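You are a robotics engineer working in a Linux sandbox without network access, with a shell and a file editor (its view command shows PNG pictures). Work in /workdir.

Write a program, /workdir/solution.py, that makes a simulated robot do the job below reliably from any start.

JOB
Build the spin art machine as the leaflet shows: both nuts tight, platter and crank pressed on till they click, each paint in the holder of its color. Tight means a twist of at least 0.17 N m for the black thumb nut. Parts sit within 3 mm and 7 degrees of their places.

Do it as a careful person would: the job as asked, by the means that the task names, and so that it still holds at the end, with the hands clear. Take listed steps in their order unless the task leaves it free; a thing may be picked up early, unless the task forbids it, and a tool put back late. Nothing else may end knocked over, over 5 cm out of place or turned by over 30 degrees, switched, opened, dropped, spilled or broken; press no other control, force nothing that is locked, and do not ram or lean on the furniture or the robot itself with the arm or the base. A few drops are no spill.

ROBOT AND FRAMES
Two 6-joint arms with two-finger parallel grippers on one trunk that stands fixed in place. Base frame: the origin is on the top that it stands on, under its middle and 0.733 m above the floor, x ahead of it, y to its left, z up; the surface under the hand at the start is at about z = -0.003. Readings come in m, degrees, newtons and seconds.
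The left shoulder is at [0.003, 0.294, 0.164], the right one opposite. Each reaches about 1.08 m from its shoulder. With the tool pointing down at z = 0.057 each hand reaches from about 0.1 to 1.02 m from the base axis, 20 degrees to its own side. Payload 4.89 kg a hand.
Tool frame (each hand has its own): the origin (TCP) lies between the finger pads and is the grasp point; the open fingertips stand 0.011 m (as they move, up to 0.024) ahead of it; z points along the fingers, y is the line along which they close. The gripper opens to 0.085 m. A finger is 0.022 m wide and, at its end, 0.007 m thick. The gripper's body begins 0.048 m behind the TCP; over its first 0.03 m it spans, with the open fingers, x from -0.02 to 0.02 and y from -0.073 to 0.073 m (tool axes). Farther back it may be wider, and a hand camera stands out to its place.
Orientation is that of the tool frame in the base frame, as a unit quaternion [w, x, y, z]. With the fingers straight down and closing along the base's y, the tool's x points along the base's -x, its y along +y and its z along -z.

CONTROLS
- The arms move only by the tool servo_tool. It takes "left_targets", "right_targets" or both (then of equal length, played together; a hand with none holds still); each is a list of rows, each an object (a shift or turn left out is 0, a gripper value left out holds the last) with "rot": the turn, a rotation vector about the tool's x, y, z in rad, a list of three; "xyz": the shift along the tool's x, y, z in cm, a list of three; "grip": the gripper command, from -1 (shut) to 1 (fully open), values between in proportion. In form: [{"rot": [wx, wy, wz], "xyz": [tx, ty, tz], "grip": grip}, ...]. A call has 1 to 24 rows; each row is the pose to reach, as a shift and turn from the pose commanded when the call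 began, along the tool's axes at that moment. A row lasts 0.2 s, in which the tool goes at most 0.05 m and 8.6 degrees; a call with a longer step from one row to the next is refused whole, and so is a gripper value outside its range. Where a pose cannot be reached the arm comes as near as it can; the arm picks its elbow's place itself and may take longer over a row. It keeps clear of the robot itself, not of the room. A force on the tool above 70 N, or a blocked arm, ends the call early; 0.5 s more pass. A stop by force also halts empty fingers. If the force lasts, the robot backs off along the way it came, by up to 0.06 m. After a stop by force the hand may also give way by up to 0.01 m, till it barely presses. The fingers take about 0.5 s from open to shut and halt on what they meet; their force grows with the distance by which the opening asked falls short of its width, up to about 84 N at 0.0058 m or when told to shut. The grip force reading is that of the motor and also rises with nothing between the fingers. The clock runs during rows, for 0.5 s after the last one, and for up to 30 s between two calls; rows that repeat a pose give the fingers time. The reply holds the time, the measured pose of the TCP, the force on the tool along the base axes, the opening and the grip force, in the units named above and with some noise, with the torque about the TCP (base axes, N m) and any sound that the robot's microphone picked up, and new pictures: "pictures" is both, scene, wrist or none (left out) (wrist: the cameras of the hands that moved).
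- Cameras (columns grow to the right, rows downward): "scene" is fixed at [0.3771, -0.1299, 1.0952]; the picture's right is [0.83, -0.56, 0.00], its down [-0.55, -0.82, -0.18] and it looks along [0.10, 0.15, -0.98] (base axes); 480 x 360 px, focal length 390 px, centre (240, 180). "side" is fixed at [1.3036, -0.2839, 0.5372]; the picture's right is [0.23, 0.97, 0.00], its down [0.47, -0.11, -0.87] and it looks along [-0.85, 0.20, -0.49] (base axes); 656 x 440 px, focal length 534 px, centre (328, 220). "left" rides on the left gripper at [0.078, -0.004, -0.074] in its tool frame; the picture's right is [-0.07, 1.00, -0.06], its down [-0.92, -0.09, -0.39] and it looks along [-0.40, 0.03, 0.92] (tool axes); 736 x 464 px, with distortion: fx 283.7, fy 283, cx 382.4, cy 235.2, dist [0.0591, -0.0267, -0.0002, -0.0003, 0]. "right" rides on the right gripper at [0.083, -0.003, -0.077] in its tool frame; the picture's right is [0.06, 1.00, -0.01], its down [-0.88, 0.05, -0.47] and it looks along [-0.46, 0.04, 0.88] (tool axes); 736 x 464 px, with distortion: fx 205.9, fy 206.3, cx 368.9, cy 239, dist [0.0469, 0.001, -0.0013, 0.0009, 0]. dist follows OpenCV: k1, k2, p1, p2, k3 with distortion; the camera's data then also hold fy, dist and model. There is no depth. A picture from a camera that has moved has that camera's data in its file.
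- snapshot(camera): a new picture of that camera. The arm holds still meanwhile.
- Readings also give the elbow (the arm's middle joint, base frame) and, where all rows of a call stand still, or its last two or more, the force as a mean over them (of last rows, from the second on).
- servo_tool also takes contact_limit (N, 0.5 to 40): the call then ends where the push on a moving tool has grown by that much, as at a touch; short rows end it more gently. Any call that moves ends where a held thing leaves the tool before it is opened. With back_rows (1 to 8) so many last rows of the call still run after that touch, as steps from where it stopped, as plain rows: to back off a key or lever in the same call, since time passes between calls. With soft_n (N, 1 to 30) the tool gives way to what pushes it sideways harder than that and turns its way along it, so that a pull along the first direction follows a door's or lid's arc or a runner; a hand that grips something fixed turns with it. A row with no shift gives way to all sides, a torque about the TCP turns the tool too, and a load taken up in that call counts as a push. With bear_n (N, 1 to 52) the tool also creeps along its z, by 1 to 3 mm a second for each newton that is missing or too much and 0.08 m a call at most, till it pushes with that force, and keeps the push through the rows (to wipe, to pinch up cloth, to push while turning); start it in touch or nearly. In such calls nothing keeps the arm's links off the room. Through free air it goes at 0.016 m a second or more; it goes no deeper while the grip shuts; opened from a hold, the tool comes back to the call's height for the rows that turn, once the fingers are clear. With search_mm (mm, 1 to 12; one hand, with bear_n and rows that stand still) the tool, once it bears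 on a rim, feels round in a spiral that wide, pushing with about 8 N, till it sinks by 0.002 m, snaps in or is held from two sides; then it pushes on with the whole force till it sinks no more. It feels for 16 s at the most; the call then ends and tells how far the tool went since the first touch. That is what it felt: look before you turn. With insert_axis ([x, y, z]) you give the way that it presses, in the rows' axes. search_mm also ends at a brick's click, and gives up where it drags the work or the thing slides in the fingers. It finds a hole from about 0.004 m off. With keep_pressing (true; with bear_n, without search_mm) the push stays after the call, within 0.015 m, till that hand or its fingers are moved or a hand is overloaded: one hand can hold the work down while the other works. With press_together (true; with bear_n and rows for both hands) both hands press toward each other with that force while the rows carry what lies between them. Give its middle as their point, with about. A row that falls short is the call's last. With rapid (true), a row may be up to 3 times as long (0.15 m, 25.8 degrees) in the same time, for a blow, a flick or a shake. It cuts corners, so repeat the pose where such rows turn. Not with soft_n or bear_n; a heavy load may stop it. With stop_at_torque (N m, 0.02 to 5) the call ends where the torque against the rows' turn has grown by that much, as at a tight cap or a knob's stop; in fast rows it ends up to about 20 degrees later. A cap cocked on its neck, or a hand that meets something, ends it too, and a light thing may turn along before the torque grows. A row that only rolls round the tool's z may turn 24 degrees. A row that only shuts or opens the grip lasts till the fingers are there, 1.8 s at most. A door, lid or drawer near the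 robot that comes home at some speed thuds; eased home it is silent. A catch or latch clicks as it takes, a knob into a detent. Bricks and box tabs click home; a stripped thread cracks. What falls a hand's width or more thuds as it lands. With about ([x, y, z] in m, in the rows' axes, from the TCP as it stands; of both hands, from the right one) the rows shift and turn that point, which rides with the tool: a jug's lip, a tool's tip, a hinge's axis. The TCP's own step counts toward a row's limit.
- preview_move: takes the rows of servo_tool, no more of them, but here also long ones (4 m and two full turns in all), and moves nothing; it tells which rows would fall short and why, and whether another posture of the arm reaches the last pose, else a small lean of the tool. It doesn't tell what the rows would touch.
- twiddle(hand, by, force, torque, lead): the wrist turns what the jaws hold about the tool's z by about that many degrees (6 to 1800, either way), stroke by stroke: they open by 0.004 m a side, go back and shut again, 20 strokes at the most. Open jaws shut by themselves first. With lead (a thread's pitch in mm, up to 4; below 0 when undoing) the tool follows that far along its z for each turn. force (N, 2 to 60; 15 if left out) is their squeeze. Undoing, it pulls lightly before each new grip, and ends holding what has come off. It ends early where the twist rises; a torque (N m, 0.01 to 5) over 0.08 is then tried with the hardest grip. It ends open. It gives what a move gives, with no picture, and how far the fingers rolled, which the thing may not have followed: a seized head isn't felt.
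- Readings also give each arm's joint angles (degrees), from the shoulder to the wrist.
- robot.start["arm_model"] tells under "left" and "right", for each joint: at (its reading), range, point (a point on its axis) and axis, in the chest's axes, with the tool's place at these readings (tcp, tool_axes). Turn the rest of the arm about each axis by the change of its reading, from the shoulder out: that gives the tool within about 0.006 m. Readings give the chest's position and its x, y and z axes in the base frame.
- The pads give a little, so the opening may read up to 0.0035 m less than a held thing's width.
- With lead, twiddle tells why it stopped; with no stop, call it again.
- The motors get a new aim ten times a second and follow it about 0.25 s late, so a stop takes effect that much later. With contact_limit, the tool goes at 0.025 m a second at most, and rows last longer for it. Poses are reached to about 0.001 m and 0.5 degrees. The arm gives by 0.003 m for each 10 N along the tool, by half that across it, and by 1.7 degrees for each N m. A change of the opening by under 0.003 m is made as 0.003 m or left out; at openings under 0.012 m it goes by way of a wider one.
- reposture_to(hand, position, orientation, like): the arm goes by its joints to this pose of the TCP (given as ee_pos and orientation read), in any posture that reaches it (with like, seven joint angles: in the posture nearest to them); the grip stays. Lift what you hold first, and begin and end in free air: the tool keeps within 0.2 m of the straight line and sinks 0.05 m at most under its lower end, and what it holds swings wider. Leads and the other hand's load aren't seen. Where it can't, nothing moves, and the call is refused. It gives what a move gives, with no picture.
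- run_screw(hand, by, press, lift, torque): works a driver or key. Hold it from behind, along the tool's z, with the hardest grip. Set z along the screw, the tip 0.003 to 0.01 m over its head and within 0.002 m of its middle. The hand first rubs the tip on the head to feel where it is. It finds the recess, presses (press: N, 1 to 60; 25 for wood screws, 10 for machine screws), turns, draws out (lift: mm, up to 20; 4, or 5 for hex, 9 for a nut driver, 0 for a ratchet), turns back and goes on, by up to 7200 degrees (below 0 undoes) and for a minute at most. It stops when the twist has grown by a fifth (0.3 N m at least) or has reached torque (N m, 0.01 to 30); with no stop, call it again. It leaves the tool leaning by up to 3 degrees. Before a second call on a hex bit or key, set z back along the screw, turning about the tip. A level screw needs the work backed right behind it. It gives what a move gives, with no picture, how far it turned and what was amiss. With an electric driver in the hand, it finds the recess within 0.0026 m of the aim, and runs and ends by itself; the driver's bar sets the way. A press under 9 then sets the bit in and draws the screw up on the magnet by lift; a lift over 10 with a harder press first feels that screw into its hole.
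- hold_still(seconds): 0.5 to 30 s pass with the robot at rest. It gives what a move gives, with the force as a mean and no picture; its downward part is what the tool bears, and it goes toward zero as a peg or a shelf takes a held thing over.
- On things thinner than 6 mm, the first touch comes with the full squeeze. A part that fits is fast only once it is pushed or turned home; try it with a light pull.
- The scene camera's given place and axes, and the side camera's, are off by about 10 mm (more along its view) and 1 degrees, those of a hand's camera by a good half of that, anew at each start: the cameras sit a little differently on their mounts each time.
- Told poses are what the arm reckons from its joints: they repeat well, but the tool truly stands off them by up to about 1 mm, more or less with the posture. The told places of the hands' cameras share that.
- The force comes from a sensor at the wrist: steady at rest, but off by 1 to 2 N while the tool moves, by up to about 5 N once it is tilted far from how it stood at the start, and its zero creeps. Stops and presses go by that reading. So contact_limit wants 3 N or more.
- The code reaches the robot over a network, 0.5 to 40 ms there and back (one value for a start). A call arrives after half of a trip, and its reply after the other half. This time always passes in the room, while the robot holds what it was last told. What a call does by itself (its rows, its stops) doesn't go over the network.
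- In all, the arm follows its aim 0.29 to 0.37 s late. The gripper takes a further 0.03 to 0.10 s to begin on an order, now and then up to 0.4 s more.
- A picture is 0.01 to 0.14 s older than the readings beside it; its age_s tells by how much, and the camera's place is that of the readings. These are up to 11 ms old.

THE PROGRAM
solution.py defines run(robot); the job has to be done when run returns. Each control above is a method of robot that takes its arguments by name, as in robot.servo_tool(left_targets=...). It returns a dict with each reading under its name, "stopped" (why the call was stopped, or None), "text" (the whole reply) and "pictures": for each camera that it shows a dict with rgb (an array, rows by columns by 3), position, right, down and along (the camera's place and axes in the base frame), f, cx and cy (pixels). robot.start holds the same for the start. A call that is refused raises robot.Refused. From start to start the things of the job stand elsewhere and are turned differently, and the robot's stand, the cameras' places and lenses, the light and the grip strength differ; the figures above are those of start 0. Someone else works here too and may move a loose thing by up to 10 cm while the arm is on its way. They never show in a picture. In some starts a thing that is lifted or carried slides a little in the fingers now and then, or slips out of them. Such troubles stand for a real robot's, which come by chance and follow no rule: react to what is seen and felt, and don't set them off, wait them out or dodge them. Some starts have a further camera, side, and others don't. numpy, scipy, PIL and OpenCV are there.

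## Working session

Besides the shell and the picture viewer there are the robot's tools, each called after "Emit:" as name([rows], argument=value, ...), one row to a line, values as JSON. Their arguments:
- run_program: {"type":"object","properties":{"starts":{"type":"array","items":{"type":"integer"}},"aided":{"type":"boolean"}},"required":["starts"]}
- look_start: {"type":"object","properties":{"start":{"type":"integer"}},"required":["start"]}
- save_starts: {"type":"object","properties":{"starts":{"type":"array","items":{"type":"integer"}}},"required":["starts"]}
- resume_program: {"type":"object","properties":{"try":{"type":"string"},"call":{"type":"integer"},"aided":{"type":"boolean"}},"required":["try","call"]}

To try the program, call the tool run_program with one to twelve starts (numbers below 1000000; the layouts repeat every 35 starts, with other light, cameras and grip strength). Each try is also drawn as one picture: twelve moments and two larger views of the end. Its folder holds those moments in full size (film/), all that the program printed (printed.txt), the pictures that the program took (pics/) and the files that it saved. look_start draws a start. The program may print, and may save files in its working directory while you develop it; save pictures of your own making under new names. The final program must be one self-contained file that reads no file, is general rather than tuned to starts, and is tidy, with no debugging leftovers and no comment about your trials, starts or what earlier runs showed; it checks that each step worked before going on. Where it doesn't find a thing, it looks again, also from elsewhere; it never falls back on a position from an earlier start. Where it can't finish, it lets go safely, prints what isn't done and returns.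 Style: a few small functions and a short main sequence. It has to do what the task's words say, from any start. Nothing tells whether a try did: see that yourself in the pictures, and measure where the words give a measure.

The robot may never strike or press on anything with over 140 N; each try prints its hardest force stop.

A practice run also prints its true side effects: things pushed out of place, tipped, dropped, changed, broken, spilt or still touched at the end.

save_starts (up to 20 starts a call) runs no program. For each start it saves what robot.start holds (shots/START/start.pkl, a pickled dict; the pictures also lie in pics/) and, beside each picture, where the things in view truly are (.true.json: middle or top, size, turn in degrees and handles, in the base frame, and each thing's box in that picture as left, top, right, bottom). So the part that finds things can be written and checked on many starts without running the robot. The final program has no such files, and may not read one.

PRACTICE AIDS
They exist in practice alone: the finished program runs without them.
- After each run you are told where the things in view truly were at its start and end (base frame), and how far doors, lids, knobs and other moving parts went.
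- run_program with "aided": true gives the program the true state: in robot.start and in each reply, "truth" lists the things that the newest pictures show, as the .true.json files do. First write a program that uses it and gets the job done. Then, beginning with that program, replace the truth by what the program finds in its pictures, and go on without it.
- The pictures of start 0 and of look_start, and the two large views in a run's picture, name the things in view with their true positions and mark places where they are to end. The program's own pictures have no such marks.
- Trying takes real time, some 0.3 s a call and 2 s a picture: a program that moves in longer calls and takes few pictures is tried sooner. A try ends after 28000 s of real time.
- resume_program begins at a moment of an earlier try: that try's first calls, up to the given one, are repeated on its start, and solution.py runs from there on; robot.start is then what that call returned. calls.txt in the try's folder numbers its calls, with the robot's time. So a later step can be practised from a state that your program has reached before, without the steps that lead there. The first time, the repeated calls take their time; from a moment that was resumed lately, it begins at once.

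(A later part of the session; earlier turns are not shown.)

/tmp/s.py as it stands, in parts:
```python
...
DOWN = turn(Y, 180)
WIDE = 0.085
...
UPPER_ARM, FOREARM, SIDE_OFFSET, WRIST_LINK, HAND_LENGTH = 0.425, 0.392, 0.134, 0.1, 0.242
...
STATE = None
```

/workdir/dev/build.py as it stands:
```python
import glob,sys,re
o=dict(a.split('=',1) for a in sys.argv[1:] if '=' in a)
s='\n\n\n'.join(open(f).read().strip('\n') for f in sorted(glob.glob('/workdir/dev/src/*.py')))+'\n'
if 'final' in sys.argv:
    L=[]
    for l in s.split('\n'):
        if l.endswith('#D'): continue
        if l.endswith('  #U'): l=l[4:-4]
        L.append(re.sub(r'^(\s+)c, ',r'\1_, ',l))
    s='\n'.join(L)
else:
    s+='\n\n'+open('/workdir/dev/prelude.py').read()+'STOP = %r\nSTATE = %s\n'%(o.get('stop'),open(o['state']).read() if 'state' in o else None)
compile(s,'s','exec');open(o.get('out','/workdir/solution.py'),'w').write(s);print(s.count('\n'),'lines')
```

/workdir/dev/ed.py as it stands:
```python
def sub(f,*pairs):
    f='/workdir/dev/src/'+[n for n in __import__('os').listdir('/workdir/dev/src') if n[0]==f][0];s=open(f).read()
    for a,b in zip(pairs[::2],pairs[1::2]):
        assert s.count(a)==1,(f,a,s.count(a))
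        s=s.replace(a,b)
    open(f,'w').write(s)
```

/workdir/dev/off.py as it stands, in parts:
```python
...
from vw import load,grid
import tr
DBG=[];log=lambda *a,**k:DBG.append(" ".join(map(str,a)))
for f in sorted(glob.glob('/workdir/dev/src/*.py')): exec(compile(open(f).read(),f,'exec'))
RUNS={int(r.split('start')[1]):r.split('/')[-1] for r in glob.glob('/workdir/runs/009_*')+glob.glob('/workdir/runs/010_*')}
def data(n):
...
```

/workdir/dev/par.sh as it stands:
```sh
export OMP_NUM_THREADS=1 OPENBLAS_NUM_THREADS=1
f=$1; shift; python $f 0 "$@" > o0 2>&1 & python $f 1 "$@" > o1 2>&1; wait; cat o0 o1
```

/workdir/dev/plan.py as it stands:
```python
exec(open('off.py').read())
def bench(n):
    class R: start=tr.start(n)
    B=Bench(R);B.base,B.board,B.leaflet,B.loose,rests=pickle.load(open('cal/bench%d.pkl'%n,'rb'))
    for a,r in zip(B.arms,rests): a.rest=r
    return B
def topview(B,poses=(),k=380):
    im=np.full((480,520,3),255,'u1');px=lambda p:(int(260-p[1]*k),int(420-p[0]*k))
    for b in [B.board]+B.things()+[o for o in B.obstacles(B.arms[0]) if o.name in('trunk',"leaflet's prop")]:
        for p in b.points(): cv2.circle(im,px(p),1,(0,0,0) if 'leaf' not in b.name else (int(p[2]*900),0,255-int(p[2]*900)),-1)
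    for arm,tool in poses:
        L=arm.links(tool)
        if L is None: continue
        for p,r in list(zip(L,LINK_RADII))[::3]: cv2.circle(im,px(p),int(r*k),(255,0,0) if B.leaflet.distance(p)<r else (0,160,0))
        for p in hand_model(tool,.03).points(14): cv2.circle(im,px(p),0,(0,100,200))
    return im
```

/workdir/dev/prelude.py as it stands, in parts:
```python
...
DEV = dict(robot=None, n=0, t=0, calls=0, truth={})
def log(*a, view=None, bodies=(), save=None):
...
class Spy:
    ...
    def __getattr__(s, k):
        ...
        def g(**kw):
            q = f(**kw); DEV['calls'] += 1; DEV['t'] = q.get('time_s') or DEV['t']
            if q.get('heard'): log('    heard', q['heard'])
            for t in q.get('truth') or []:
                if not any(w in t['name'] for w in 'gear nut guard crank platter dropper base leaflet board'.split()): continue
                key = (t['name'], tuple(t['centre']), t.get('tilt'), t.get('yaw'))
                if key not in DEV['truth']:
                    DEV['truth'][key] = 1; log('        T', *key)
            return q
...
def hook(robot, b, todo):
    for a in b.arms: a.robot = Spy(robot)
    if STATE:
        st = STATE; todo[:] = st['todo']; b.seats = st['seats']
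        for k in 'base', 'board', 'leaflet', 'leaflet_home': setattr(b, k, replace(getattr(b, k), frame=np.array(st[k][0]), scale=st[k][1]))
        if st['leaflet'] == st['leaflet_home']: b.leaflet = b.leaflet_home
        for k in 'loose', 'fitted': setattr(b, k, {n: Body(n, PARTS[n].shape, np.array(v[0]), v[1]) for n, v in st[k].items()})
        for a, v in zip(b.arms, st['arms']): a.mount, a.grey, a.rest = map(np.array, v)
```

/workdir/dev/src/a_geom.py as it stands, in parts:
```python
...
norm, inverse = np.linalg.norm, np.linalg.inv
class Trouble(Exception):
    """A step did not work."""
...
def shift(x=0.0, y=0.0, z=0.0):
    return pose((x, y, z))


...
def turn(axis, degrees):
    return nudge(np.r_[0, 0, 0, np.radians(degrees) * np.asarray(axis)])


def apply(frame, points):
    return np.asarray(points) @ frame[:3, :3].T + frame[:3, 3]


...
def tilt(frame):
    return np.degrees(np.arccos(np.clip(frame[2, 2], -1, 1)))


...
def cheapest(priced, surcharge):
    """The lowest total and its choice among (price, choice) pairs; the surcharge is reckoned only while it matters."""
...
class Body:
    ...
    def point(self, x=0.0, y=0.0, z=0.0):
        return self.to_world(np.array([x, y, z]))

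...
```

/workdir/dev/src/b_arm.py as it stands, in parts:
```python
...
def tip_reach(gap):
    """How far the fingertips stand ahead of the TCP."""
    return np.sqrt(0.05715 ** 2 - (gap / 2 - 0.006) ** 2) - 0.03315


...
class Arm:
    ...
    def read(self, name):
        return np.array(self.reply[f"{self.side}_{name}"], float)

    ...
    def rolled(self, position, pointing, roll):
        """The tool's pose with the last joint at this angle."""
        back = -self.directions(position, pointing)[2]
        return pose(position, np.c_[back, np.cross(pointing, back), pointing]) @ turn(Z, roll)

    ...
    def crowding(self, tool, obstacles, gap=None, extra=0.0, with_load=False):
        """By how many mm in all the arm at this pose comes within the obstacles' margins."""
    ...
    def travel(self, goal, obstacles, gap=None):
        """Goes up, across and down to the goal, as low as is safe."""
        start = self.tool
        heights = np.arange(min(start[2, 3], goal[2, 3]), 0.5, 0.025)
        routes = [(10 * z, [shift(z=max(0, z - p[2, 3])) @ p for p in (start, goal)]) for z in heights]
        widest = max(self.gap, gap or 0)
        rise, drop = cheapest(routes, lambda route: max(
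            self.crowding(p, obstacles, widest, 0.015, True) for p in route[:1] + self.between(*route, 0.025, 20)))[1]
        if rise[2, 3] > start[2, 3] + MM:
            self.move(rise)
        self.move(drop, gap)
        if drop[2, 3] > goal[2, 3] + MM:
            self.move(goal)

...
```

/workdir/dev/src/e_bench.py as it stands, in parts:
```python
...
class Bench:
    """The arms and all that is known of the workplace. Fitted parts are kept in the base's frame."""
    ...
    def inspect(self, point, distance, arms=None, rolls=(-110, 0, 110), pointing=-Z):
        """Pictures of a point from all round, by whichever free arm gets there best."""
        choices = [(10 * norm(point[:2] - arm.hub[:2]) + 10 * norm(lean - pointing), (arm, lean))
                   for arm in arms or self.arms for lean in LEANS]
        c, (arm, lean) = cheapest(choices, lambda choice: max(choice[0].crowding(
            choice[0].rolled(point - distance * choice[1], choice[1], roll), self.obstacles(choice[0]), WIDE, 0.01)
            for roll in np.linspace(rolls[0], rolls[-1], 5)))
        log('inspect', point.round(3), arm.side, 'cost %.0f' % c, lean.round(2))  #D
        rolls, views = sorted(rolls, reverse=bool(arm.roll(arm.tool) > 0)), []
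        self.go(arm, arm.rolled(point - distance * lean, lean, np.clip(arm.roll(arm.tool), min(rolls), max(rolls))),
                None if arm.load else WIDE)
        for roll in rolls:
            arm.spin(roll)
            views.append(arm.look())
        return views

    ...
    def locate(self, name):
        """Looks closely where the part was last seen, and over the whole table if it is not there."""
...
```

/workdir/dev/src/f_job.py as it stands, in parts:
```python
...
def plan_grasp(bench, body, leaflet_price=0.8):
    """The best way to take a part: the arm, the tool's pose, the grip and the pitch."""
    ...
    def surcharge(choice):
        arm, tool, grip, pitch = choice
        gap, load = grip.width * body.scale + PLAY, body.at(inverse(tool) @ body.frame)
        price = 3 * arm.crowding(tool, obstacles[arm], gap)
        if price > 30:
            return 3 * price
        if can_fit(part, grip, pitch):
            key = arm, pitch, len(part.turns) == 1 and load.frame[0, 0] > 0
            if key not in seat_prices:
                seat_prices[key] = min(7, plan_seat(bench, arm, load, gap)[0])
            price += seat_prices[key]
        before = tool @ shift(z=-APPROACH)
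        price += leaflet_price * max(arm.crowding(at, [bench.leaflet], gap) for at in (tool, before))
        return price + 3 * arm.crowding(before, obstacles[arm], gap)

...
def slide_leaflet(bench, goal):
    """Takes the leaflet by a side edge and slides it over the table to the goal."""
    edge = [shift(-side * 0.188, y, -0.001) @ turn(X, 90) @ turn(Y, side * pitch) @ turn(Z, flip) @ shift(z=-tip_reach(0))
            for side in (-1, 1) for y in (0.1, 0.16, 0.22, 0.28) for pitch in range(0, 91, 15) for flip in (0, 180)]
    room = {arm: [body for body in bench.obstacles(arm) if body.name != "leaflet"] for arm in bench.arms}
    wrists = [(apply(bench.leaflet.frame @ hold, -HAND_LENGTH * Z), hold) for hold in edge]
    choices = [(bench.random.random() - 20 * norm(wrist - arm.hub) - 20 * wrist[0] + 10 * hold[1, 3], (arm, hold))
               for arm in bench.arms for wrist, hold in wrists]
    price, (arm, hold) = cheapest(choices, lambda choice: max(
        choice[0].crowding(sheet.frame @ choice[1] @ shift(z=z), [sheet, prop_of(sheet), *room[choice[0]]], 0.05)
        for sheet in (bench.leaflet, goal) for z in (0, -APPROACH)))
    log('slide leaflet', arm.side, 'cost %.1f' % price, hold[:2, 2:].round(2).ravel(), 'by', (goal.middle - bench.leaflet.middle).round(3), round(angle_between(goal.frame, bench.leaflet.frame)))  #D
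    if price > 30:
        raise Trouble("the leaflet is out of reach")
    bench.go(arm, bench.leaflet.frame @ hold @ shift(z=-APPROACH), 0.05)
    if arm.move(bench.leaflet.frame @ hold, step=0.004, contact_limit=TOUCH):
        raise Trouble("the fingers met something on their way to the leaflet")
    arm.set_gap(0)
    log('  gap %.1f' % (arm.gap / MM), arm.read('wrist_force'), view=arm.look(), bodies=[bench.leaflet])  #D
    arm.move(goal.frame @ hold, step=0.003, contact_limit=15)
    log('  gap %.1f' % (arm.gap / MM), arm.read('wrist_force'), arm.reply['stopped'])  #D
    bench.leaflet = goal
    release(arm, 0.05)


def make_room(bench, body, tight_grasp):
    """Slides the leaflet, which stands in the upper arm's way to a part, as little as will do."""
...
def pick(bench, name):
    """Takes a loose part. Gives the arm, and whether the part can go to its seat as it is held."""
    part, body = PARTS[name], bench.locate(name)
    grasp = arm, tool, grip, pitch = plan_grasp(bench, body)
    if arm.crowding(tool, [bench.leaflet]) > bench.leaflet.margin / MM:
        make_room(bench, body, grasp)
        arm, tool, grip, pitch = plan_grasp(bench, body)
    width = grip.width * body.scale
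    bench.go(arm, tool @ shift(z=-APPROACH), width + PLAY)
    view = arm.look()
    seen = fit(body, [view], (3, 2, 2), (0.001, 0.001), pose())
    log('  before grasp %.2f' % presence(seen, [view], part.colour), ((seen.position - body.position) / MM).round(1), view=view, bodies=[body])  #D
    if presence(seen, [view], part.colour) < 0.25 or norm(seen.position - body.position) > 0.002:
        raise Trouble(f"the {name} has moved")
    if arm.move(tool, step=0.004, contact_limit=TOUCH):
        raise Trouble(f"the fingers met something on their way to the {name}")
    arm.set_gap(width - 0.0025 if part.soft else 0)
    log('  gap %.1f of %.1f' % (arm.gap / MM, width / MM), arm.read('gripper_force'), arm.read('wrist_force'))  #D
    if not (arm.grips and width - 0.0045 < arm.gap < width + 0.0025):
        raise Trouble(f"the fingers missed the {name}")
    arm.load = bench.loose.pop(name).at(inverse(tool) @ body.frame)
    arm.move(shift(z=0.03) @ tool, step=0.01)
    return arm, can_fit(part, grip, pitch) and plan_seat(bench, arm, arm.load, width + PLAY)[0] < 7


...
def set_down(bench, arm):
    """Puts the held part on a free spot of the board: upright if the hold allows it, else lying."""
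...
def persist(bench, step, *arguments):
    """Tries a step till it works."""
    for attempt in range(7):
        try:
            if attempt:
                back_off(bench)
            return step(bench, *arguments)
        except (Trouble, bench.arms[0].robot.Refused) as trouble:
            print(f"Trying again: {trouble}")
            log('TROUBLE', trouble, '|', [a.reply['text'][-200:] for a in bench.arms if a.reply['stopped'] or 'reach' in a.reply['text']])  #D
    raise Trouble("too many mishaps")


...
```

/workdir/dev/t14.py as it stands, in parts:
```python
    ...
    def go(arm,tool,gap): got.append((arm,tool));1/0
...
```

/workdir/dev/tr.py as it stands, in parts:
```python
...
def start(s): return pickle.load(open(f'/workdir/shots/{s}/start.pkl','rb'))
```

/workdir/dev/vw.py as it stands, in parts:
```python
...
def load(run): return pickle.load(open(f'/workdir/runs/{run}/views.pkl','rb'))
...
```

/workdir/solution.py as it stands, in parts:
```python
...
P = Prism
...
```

View /workdir/dev/v.png

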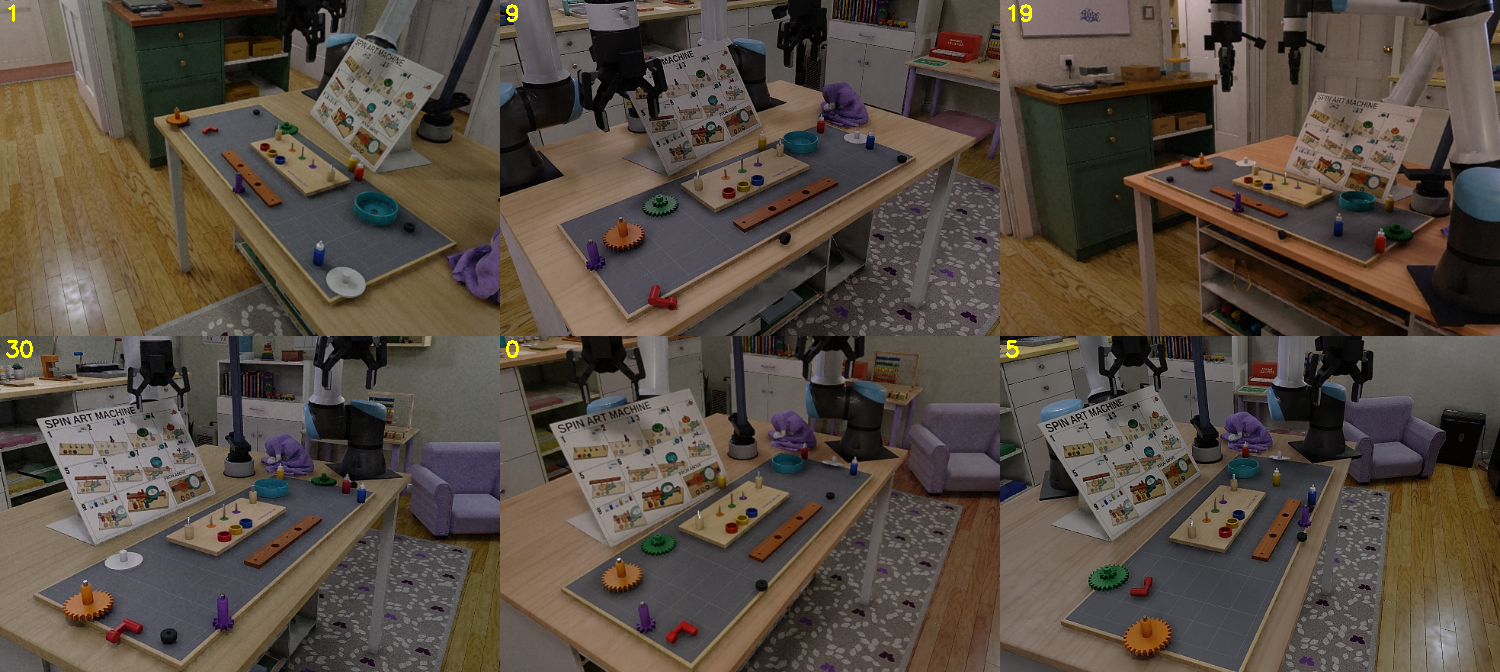

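```bash
cd /workdir/dev; python - <<'E'
from ed import sub
sub('f','for y in (0.1, 0.16, 0.22, 0.28) for pitch in range(0, 91, 15)','for y in (0.07, 0.13, 0.2, 0.28) for pitch in range(0, 91, 10)',
'''    wrists = [(apply(bench.leaflet.frame @ hold, -HAND_LENGTH * Z), hold) for hold in edge]
    choices = [(bench.random.random() - 20 * norm(wrist - arm.hub) - 20 * wrist[0] + 10 * hold[1, 3], (arm, hold))
               for arm in bench.arms for wrist, hold in wrists]
''','''    choices = [(bench.random.random() + 40 * hold[1, 3] + tilt(bench.leaflet.frame @ hold @ DOWN) / 20, (arm, hold))
               for arm in bench.arms for hold in edge]
''','shift(-side * 0.188','shift(-side * 0.195','if price > 30:\n        raise','if price > 25:\n        raise',
'''        make_room(bench, body, grasp)
        arm, tool, grip, pitch = plan_grasp(bench, body)
''','''        make_room(bench, body, grasp)
        body = bench.locate(name)
        arm, tool, grip, pitch = plan_grasp(bench, body)
    if arm.crowding(tool, [bench.leaflet]) > 30:
        raise Trouble(f"the {name} is out of reach")
''')
sub('e','''        choices = [(10 * norm(point[:2] - arm.hub[:2]) + 10 * norm(lean - pointing), (arm, lean))
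                   for arm in arms or self.arms for lean in LEANS]
        c, (arm, lean) = cheapest(choices, lambda choice: max(choice[0].crowding(
            choice[0].rolled(point - distance * choice[1], choice[1], roll), self.obstacles(choice[0]), WIDE, 0.01)
            for roll in np.linspace(rolls[0], rolls[-1], 5)))
        log('inspect', point.round(3), arm.side, 'cost %.0f' % c, lean.round(2))  #D
        rolls, views = sorted(rolls, reverse=bool(arm.roll(arm.tool) > 0)), []
        self.go(arm, arm.rolled(point - distance * lean, lean, np.clip(arm.roll(arm.tool), min(rolls), max(rolls))),
                None if arm.load else WIDE)
''','''        obstacles = {arm: self.obstacles(arm) for arm in arms or self.arms}
        choices = [(10 * norm(point[:2] - arm.hub[:2]) + 10 * norm(lean - pointing) + 100 * more,
                    (arm, point - (distance + more) * lean, lean))
                   for arm in obstacles for lean in LEANS for more in (0, 0.04, 0.09, 0.16)]
        c, (arm, place, lean) = cheapest(choices, lambda choice: max(
            choice[0].crowding(choice[0].rolled(*choice[1:], roll), obstacles[choice[0]], WIDE, 0.01)
            for roll in np.linspace(rolls[0], rolls[-1], 5)))
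        log('inspect', point.round(3), arm.side, 'cost %.0f dist %.2f' % (c, norm(place - point)), lean.round(2))  #D
        rolls, views = sorted(rolls, reverse=bool(arm.roll(arm.tool) > 0)), []
        first = np.clip(arm.roll(arm.tool), min(rolls), max(rolls))
        self.go(arm, arm.rolled(place, lean, first), None if arm.load else WIDE)
''')
sub('b','goal[2, 3]), 0.5, 0.025)','goal[2, 3]), 0.58, 0.025)')
s=open('prelude.py').read()
s=s.replace('''            if q.get('heard'): log''','''            if k == 'snapshot':
                a = [a for a in DEV['bench'].arms if a.side == kw['camera']][0]
                open('shots.txt', 'a').write(repr((DEV['calls'], a.tool.tolist(), a.gap, a.load and (a.load.name, a.load.frame.tolist()), DEV['bench'].base.frame.tolist())) + '\\n')
            for l in q['text'].split('\\n'):
                if 'out of reach' in l or 'hardest press' in l and q['stopped']: log('    TEXT', l)
            if DEV['calls'] > 900: raise SystemExit
            if q.get('heard'): log''').replace("    for a in b.arms: a.robot","    DEV['bench'] = b\n    for a in b.arms: a.robot")
s=s.replace('''    if STATE:''','''    for (x, y), names in ONLY.items():
        if norm(np.array(robot.start['left_ee_pos'][:2]) - (x, y)) < 1e-3:
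            persist(b, Bench.get_to_know); todo[:] = []
            for name in names:
                arm, _ = persist(b, pick, name); set_down(b, arm)
    if STATE:''')
open('prelude.py','w').write(s)
sub('f',"""log('TROUBLE', trouble, '|', [a.reply['text'][-200:] for a in bench.arms if a.reply['stopped'] or 'reach' in a.reply['text']])""","log('TROUBLE', trouble)")
s=open('build.py').read()
s=s.replace("compile(s,","""    import tr
    s+='ONLY = %r\\n'%{tuple(tr.start(n)['left_ee_pos'][:2]):v for n,v in eval(o.get('only','{}')).items()}
compile(s,""")
open('build.py','w').write(s)
E
python t14.py 0 | cut -c1-170 | grep -v grasp
```

```text
1
  6.401065111160278
  make room cost 6.6
  slide leaflet left cost 14.3 [ 0.   0.2 -1.   0.3] by [0.02 0.06 0.  ] 0
9
  2.2415308952331543
  make room cost 3.4
  slide leaflet right cost 10.0 [ 1.   -0.22 -0.    0.13] by [ 0.01 -0.03  0.  ] 0
19
  12.114596843719482
  make room cost 87.7
  slide leaflet right cost 13.6 [ 0.   0.2 -1.   0.3] by [0.02 0.01 0.  ] 6
30
  16.731271743774414
  make room cost 16.1
  slide leaflet right cost 14.6 [-0.34  0.2  -0.94  0.3 ] by [0.06 0.   0.  ] 0
```

View /workdir/dev/v.png

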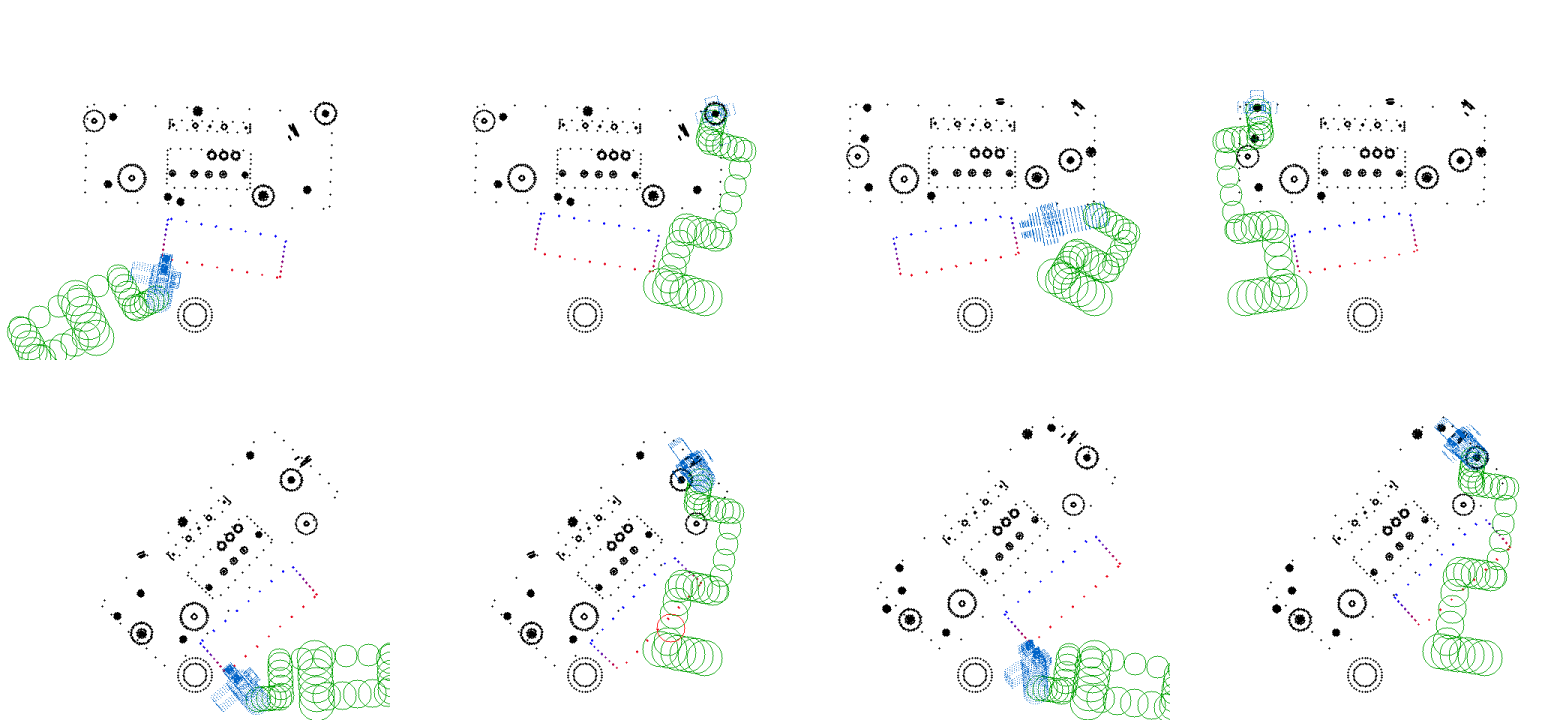

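```bash
cd /workdir/dev; python - <<'E'
exec(open('plan.py').read())
for n,k,side in (1,0,-1),(30,1,1),(30,0,-1):
    B=bench(n);B.leaflet=B.leaflet_home=replace(B.leaflet,margin=.014);a=B.arms[k]
    for y in .07,.2:
      o=[]
      for pitch in 20,40,60,80:
        hold=shift(-side * 0.195, y, -0.001) @ turn(X, 90) @ turn(Y, side * pitch) @ turn(Z, 0 if side<0 else 180) @ shift(z=-tip_reach(0))
        t=B.leaflet.frame@hold;s=a.crowding(t,[],.05)
        o.append('p%d r%.2f roll%.0f self %.0f %s'%(pitch,norm((apply(t,-HAND_LENGTH*Z)-a.hub)[:2]),a.roll(t),s,[(b.name[:5],round(a.crowding(t,[b],.05)-s)) for b in B.obstacles(a) if a.crowding(t,[b],.05)>s]))
      print(n,a.side,y,*o,sep=' | ')
E
```

```text
1 | left | 0.07 | p20 r0.27 roll73 self 15 [('leafl', 10), ('leafl', 15)] | p40 r0.23 roll95 self 1000 [] | p60 r0.24 roll130 self 1000 [] | p80 r0.27 roll-177 self 1000 []
1 | left | 0.2 | p20 r0.23 roll68 self 0 [('leafl', 14)] | p40 r0.18 roll97 self 1000 [] | p60 r0.18 roll148 self 1000 [] | p80 r0.21 roll-169 self 1000 []
30 | right | 0.07 | p20 r0.40 roll176 self 1000 [] | p40 r0.48 roll168 self 0 [('leafl', 59), ('leafl', 18)] | p60 r0.55 roll160 self 0 [('leafl', 58), ('leafl', 25)] | p80 r0.60 roll155 self 0 [('table', 34), ('leafl', 56), ('leafl', 35)]
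30 | right | 0.2 | p20 r0.38 roll166 self 0 [('leafl', 61), ('leafl', 17)] | p40 r0.46 roll161 self 0 [('leafl', 61), ('leafl', 16)] | p60 r0.53 roll157 self 0 [('leafl', 60), ('leafl', 18)] | p80 r0.57 roll154 self 0 [('leafl', 59), ('leafl', 24)]
30 | left | 0.07 | p20 r0.57 roll-22 self 0 [('leafl', 10), ('trunk', 48), ('leafl', 15)] | p40 r0.49 roll-10 self 0 [('trunk', 102), ('leafl', 7)] | p60 r0.43 roll7 self 0 [('trunk', 103), ('yello', 4)] | p80 r0.38 roll23 self 0 [('work ', 55), ('table', 43), ('trunk', 78), ('yello', 40)]
30 | left | 0.2 | p20 r0.61 roll-28 self 0 [('trunk', 19), ('leafl', 14), ('arm', 32)] | p40 r0.54 roll-17 self 0 [('trunk', 87), ('leafl', 4), ('arm', 12)] | p60 r0.48 roll1 self 0 [('trunk', 84)] | p80 r0.43 roll21 self 9 [('trunk', 77)]
```

```bash
cd /workdir/dev; python - <<'E'
from ed import sub
sub('d','LEAFLET_PROP = (P(0, 0, 200, y=30, hx=175, hy=30),)','LEAFLET_PROP = P(0, 0, 200, y=30, hx=150, hy=30), P(0, 0, 3, hx=210, hy=96)')
E
python build.py "only={1:['orange gear'],9:['second nut'],30:['crank'],19:['crank']}"; python -m pyflakes ../solution.py 2>&1 | head; bash par.sh t6.py x "[13,9]" | cut -c1-250; python - <<'E'
import resource,sys
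sys.argv=['',"0","x","[13]"]
exec(open('t6.py').read());print(resource.getrusage(0).ru_maxrss/1e3,'MB',len(V))
E
```

```text
1557 lines
python3.13: No module named pyflakes
13 board [1. 1.] 0.4 leaflet [2. 0.] -0.4 10+24s 
9 board [2. 0.] 0.3 leaflet [ 2. -1.] -0.0 10+20s crank 0.24 d12 t0/92
13 board [1. 1.] 0.4 leaflet [2. 0.] -0.4 10+24s 
328.996 MB 72
```

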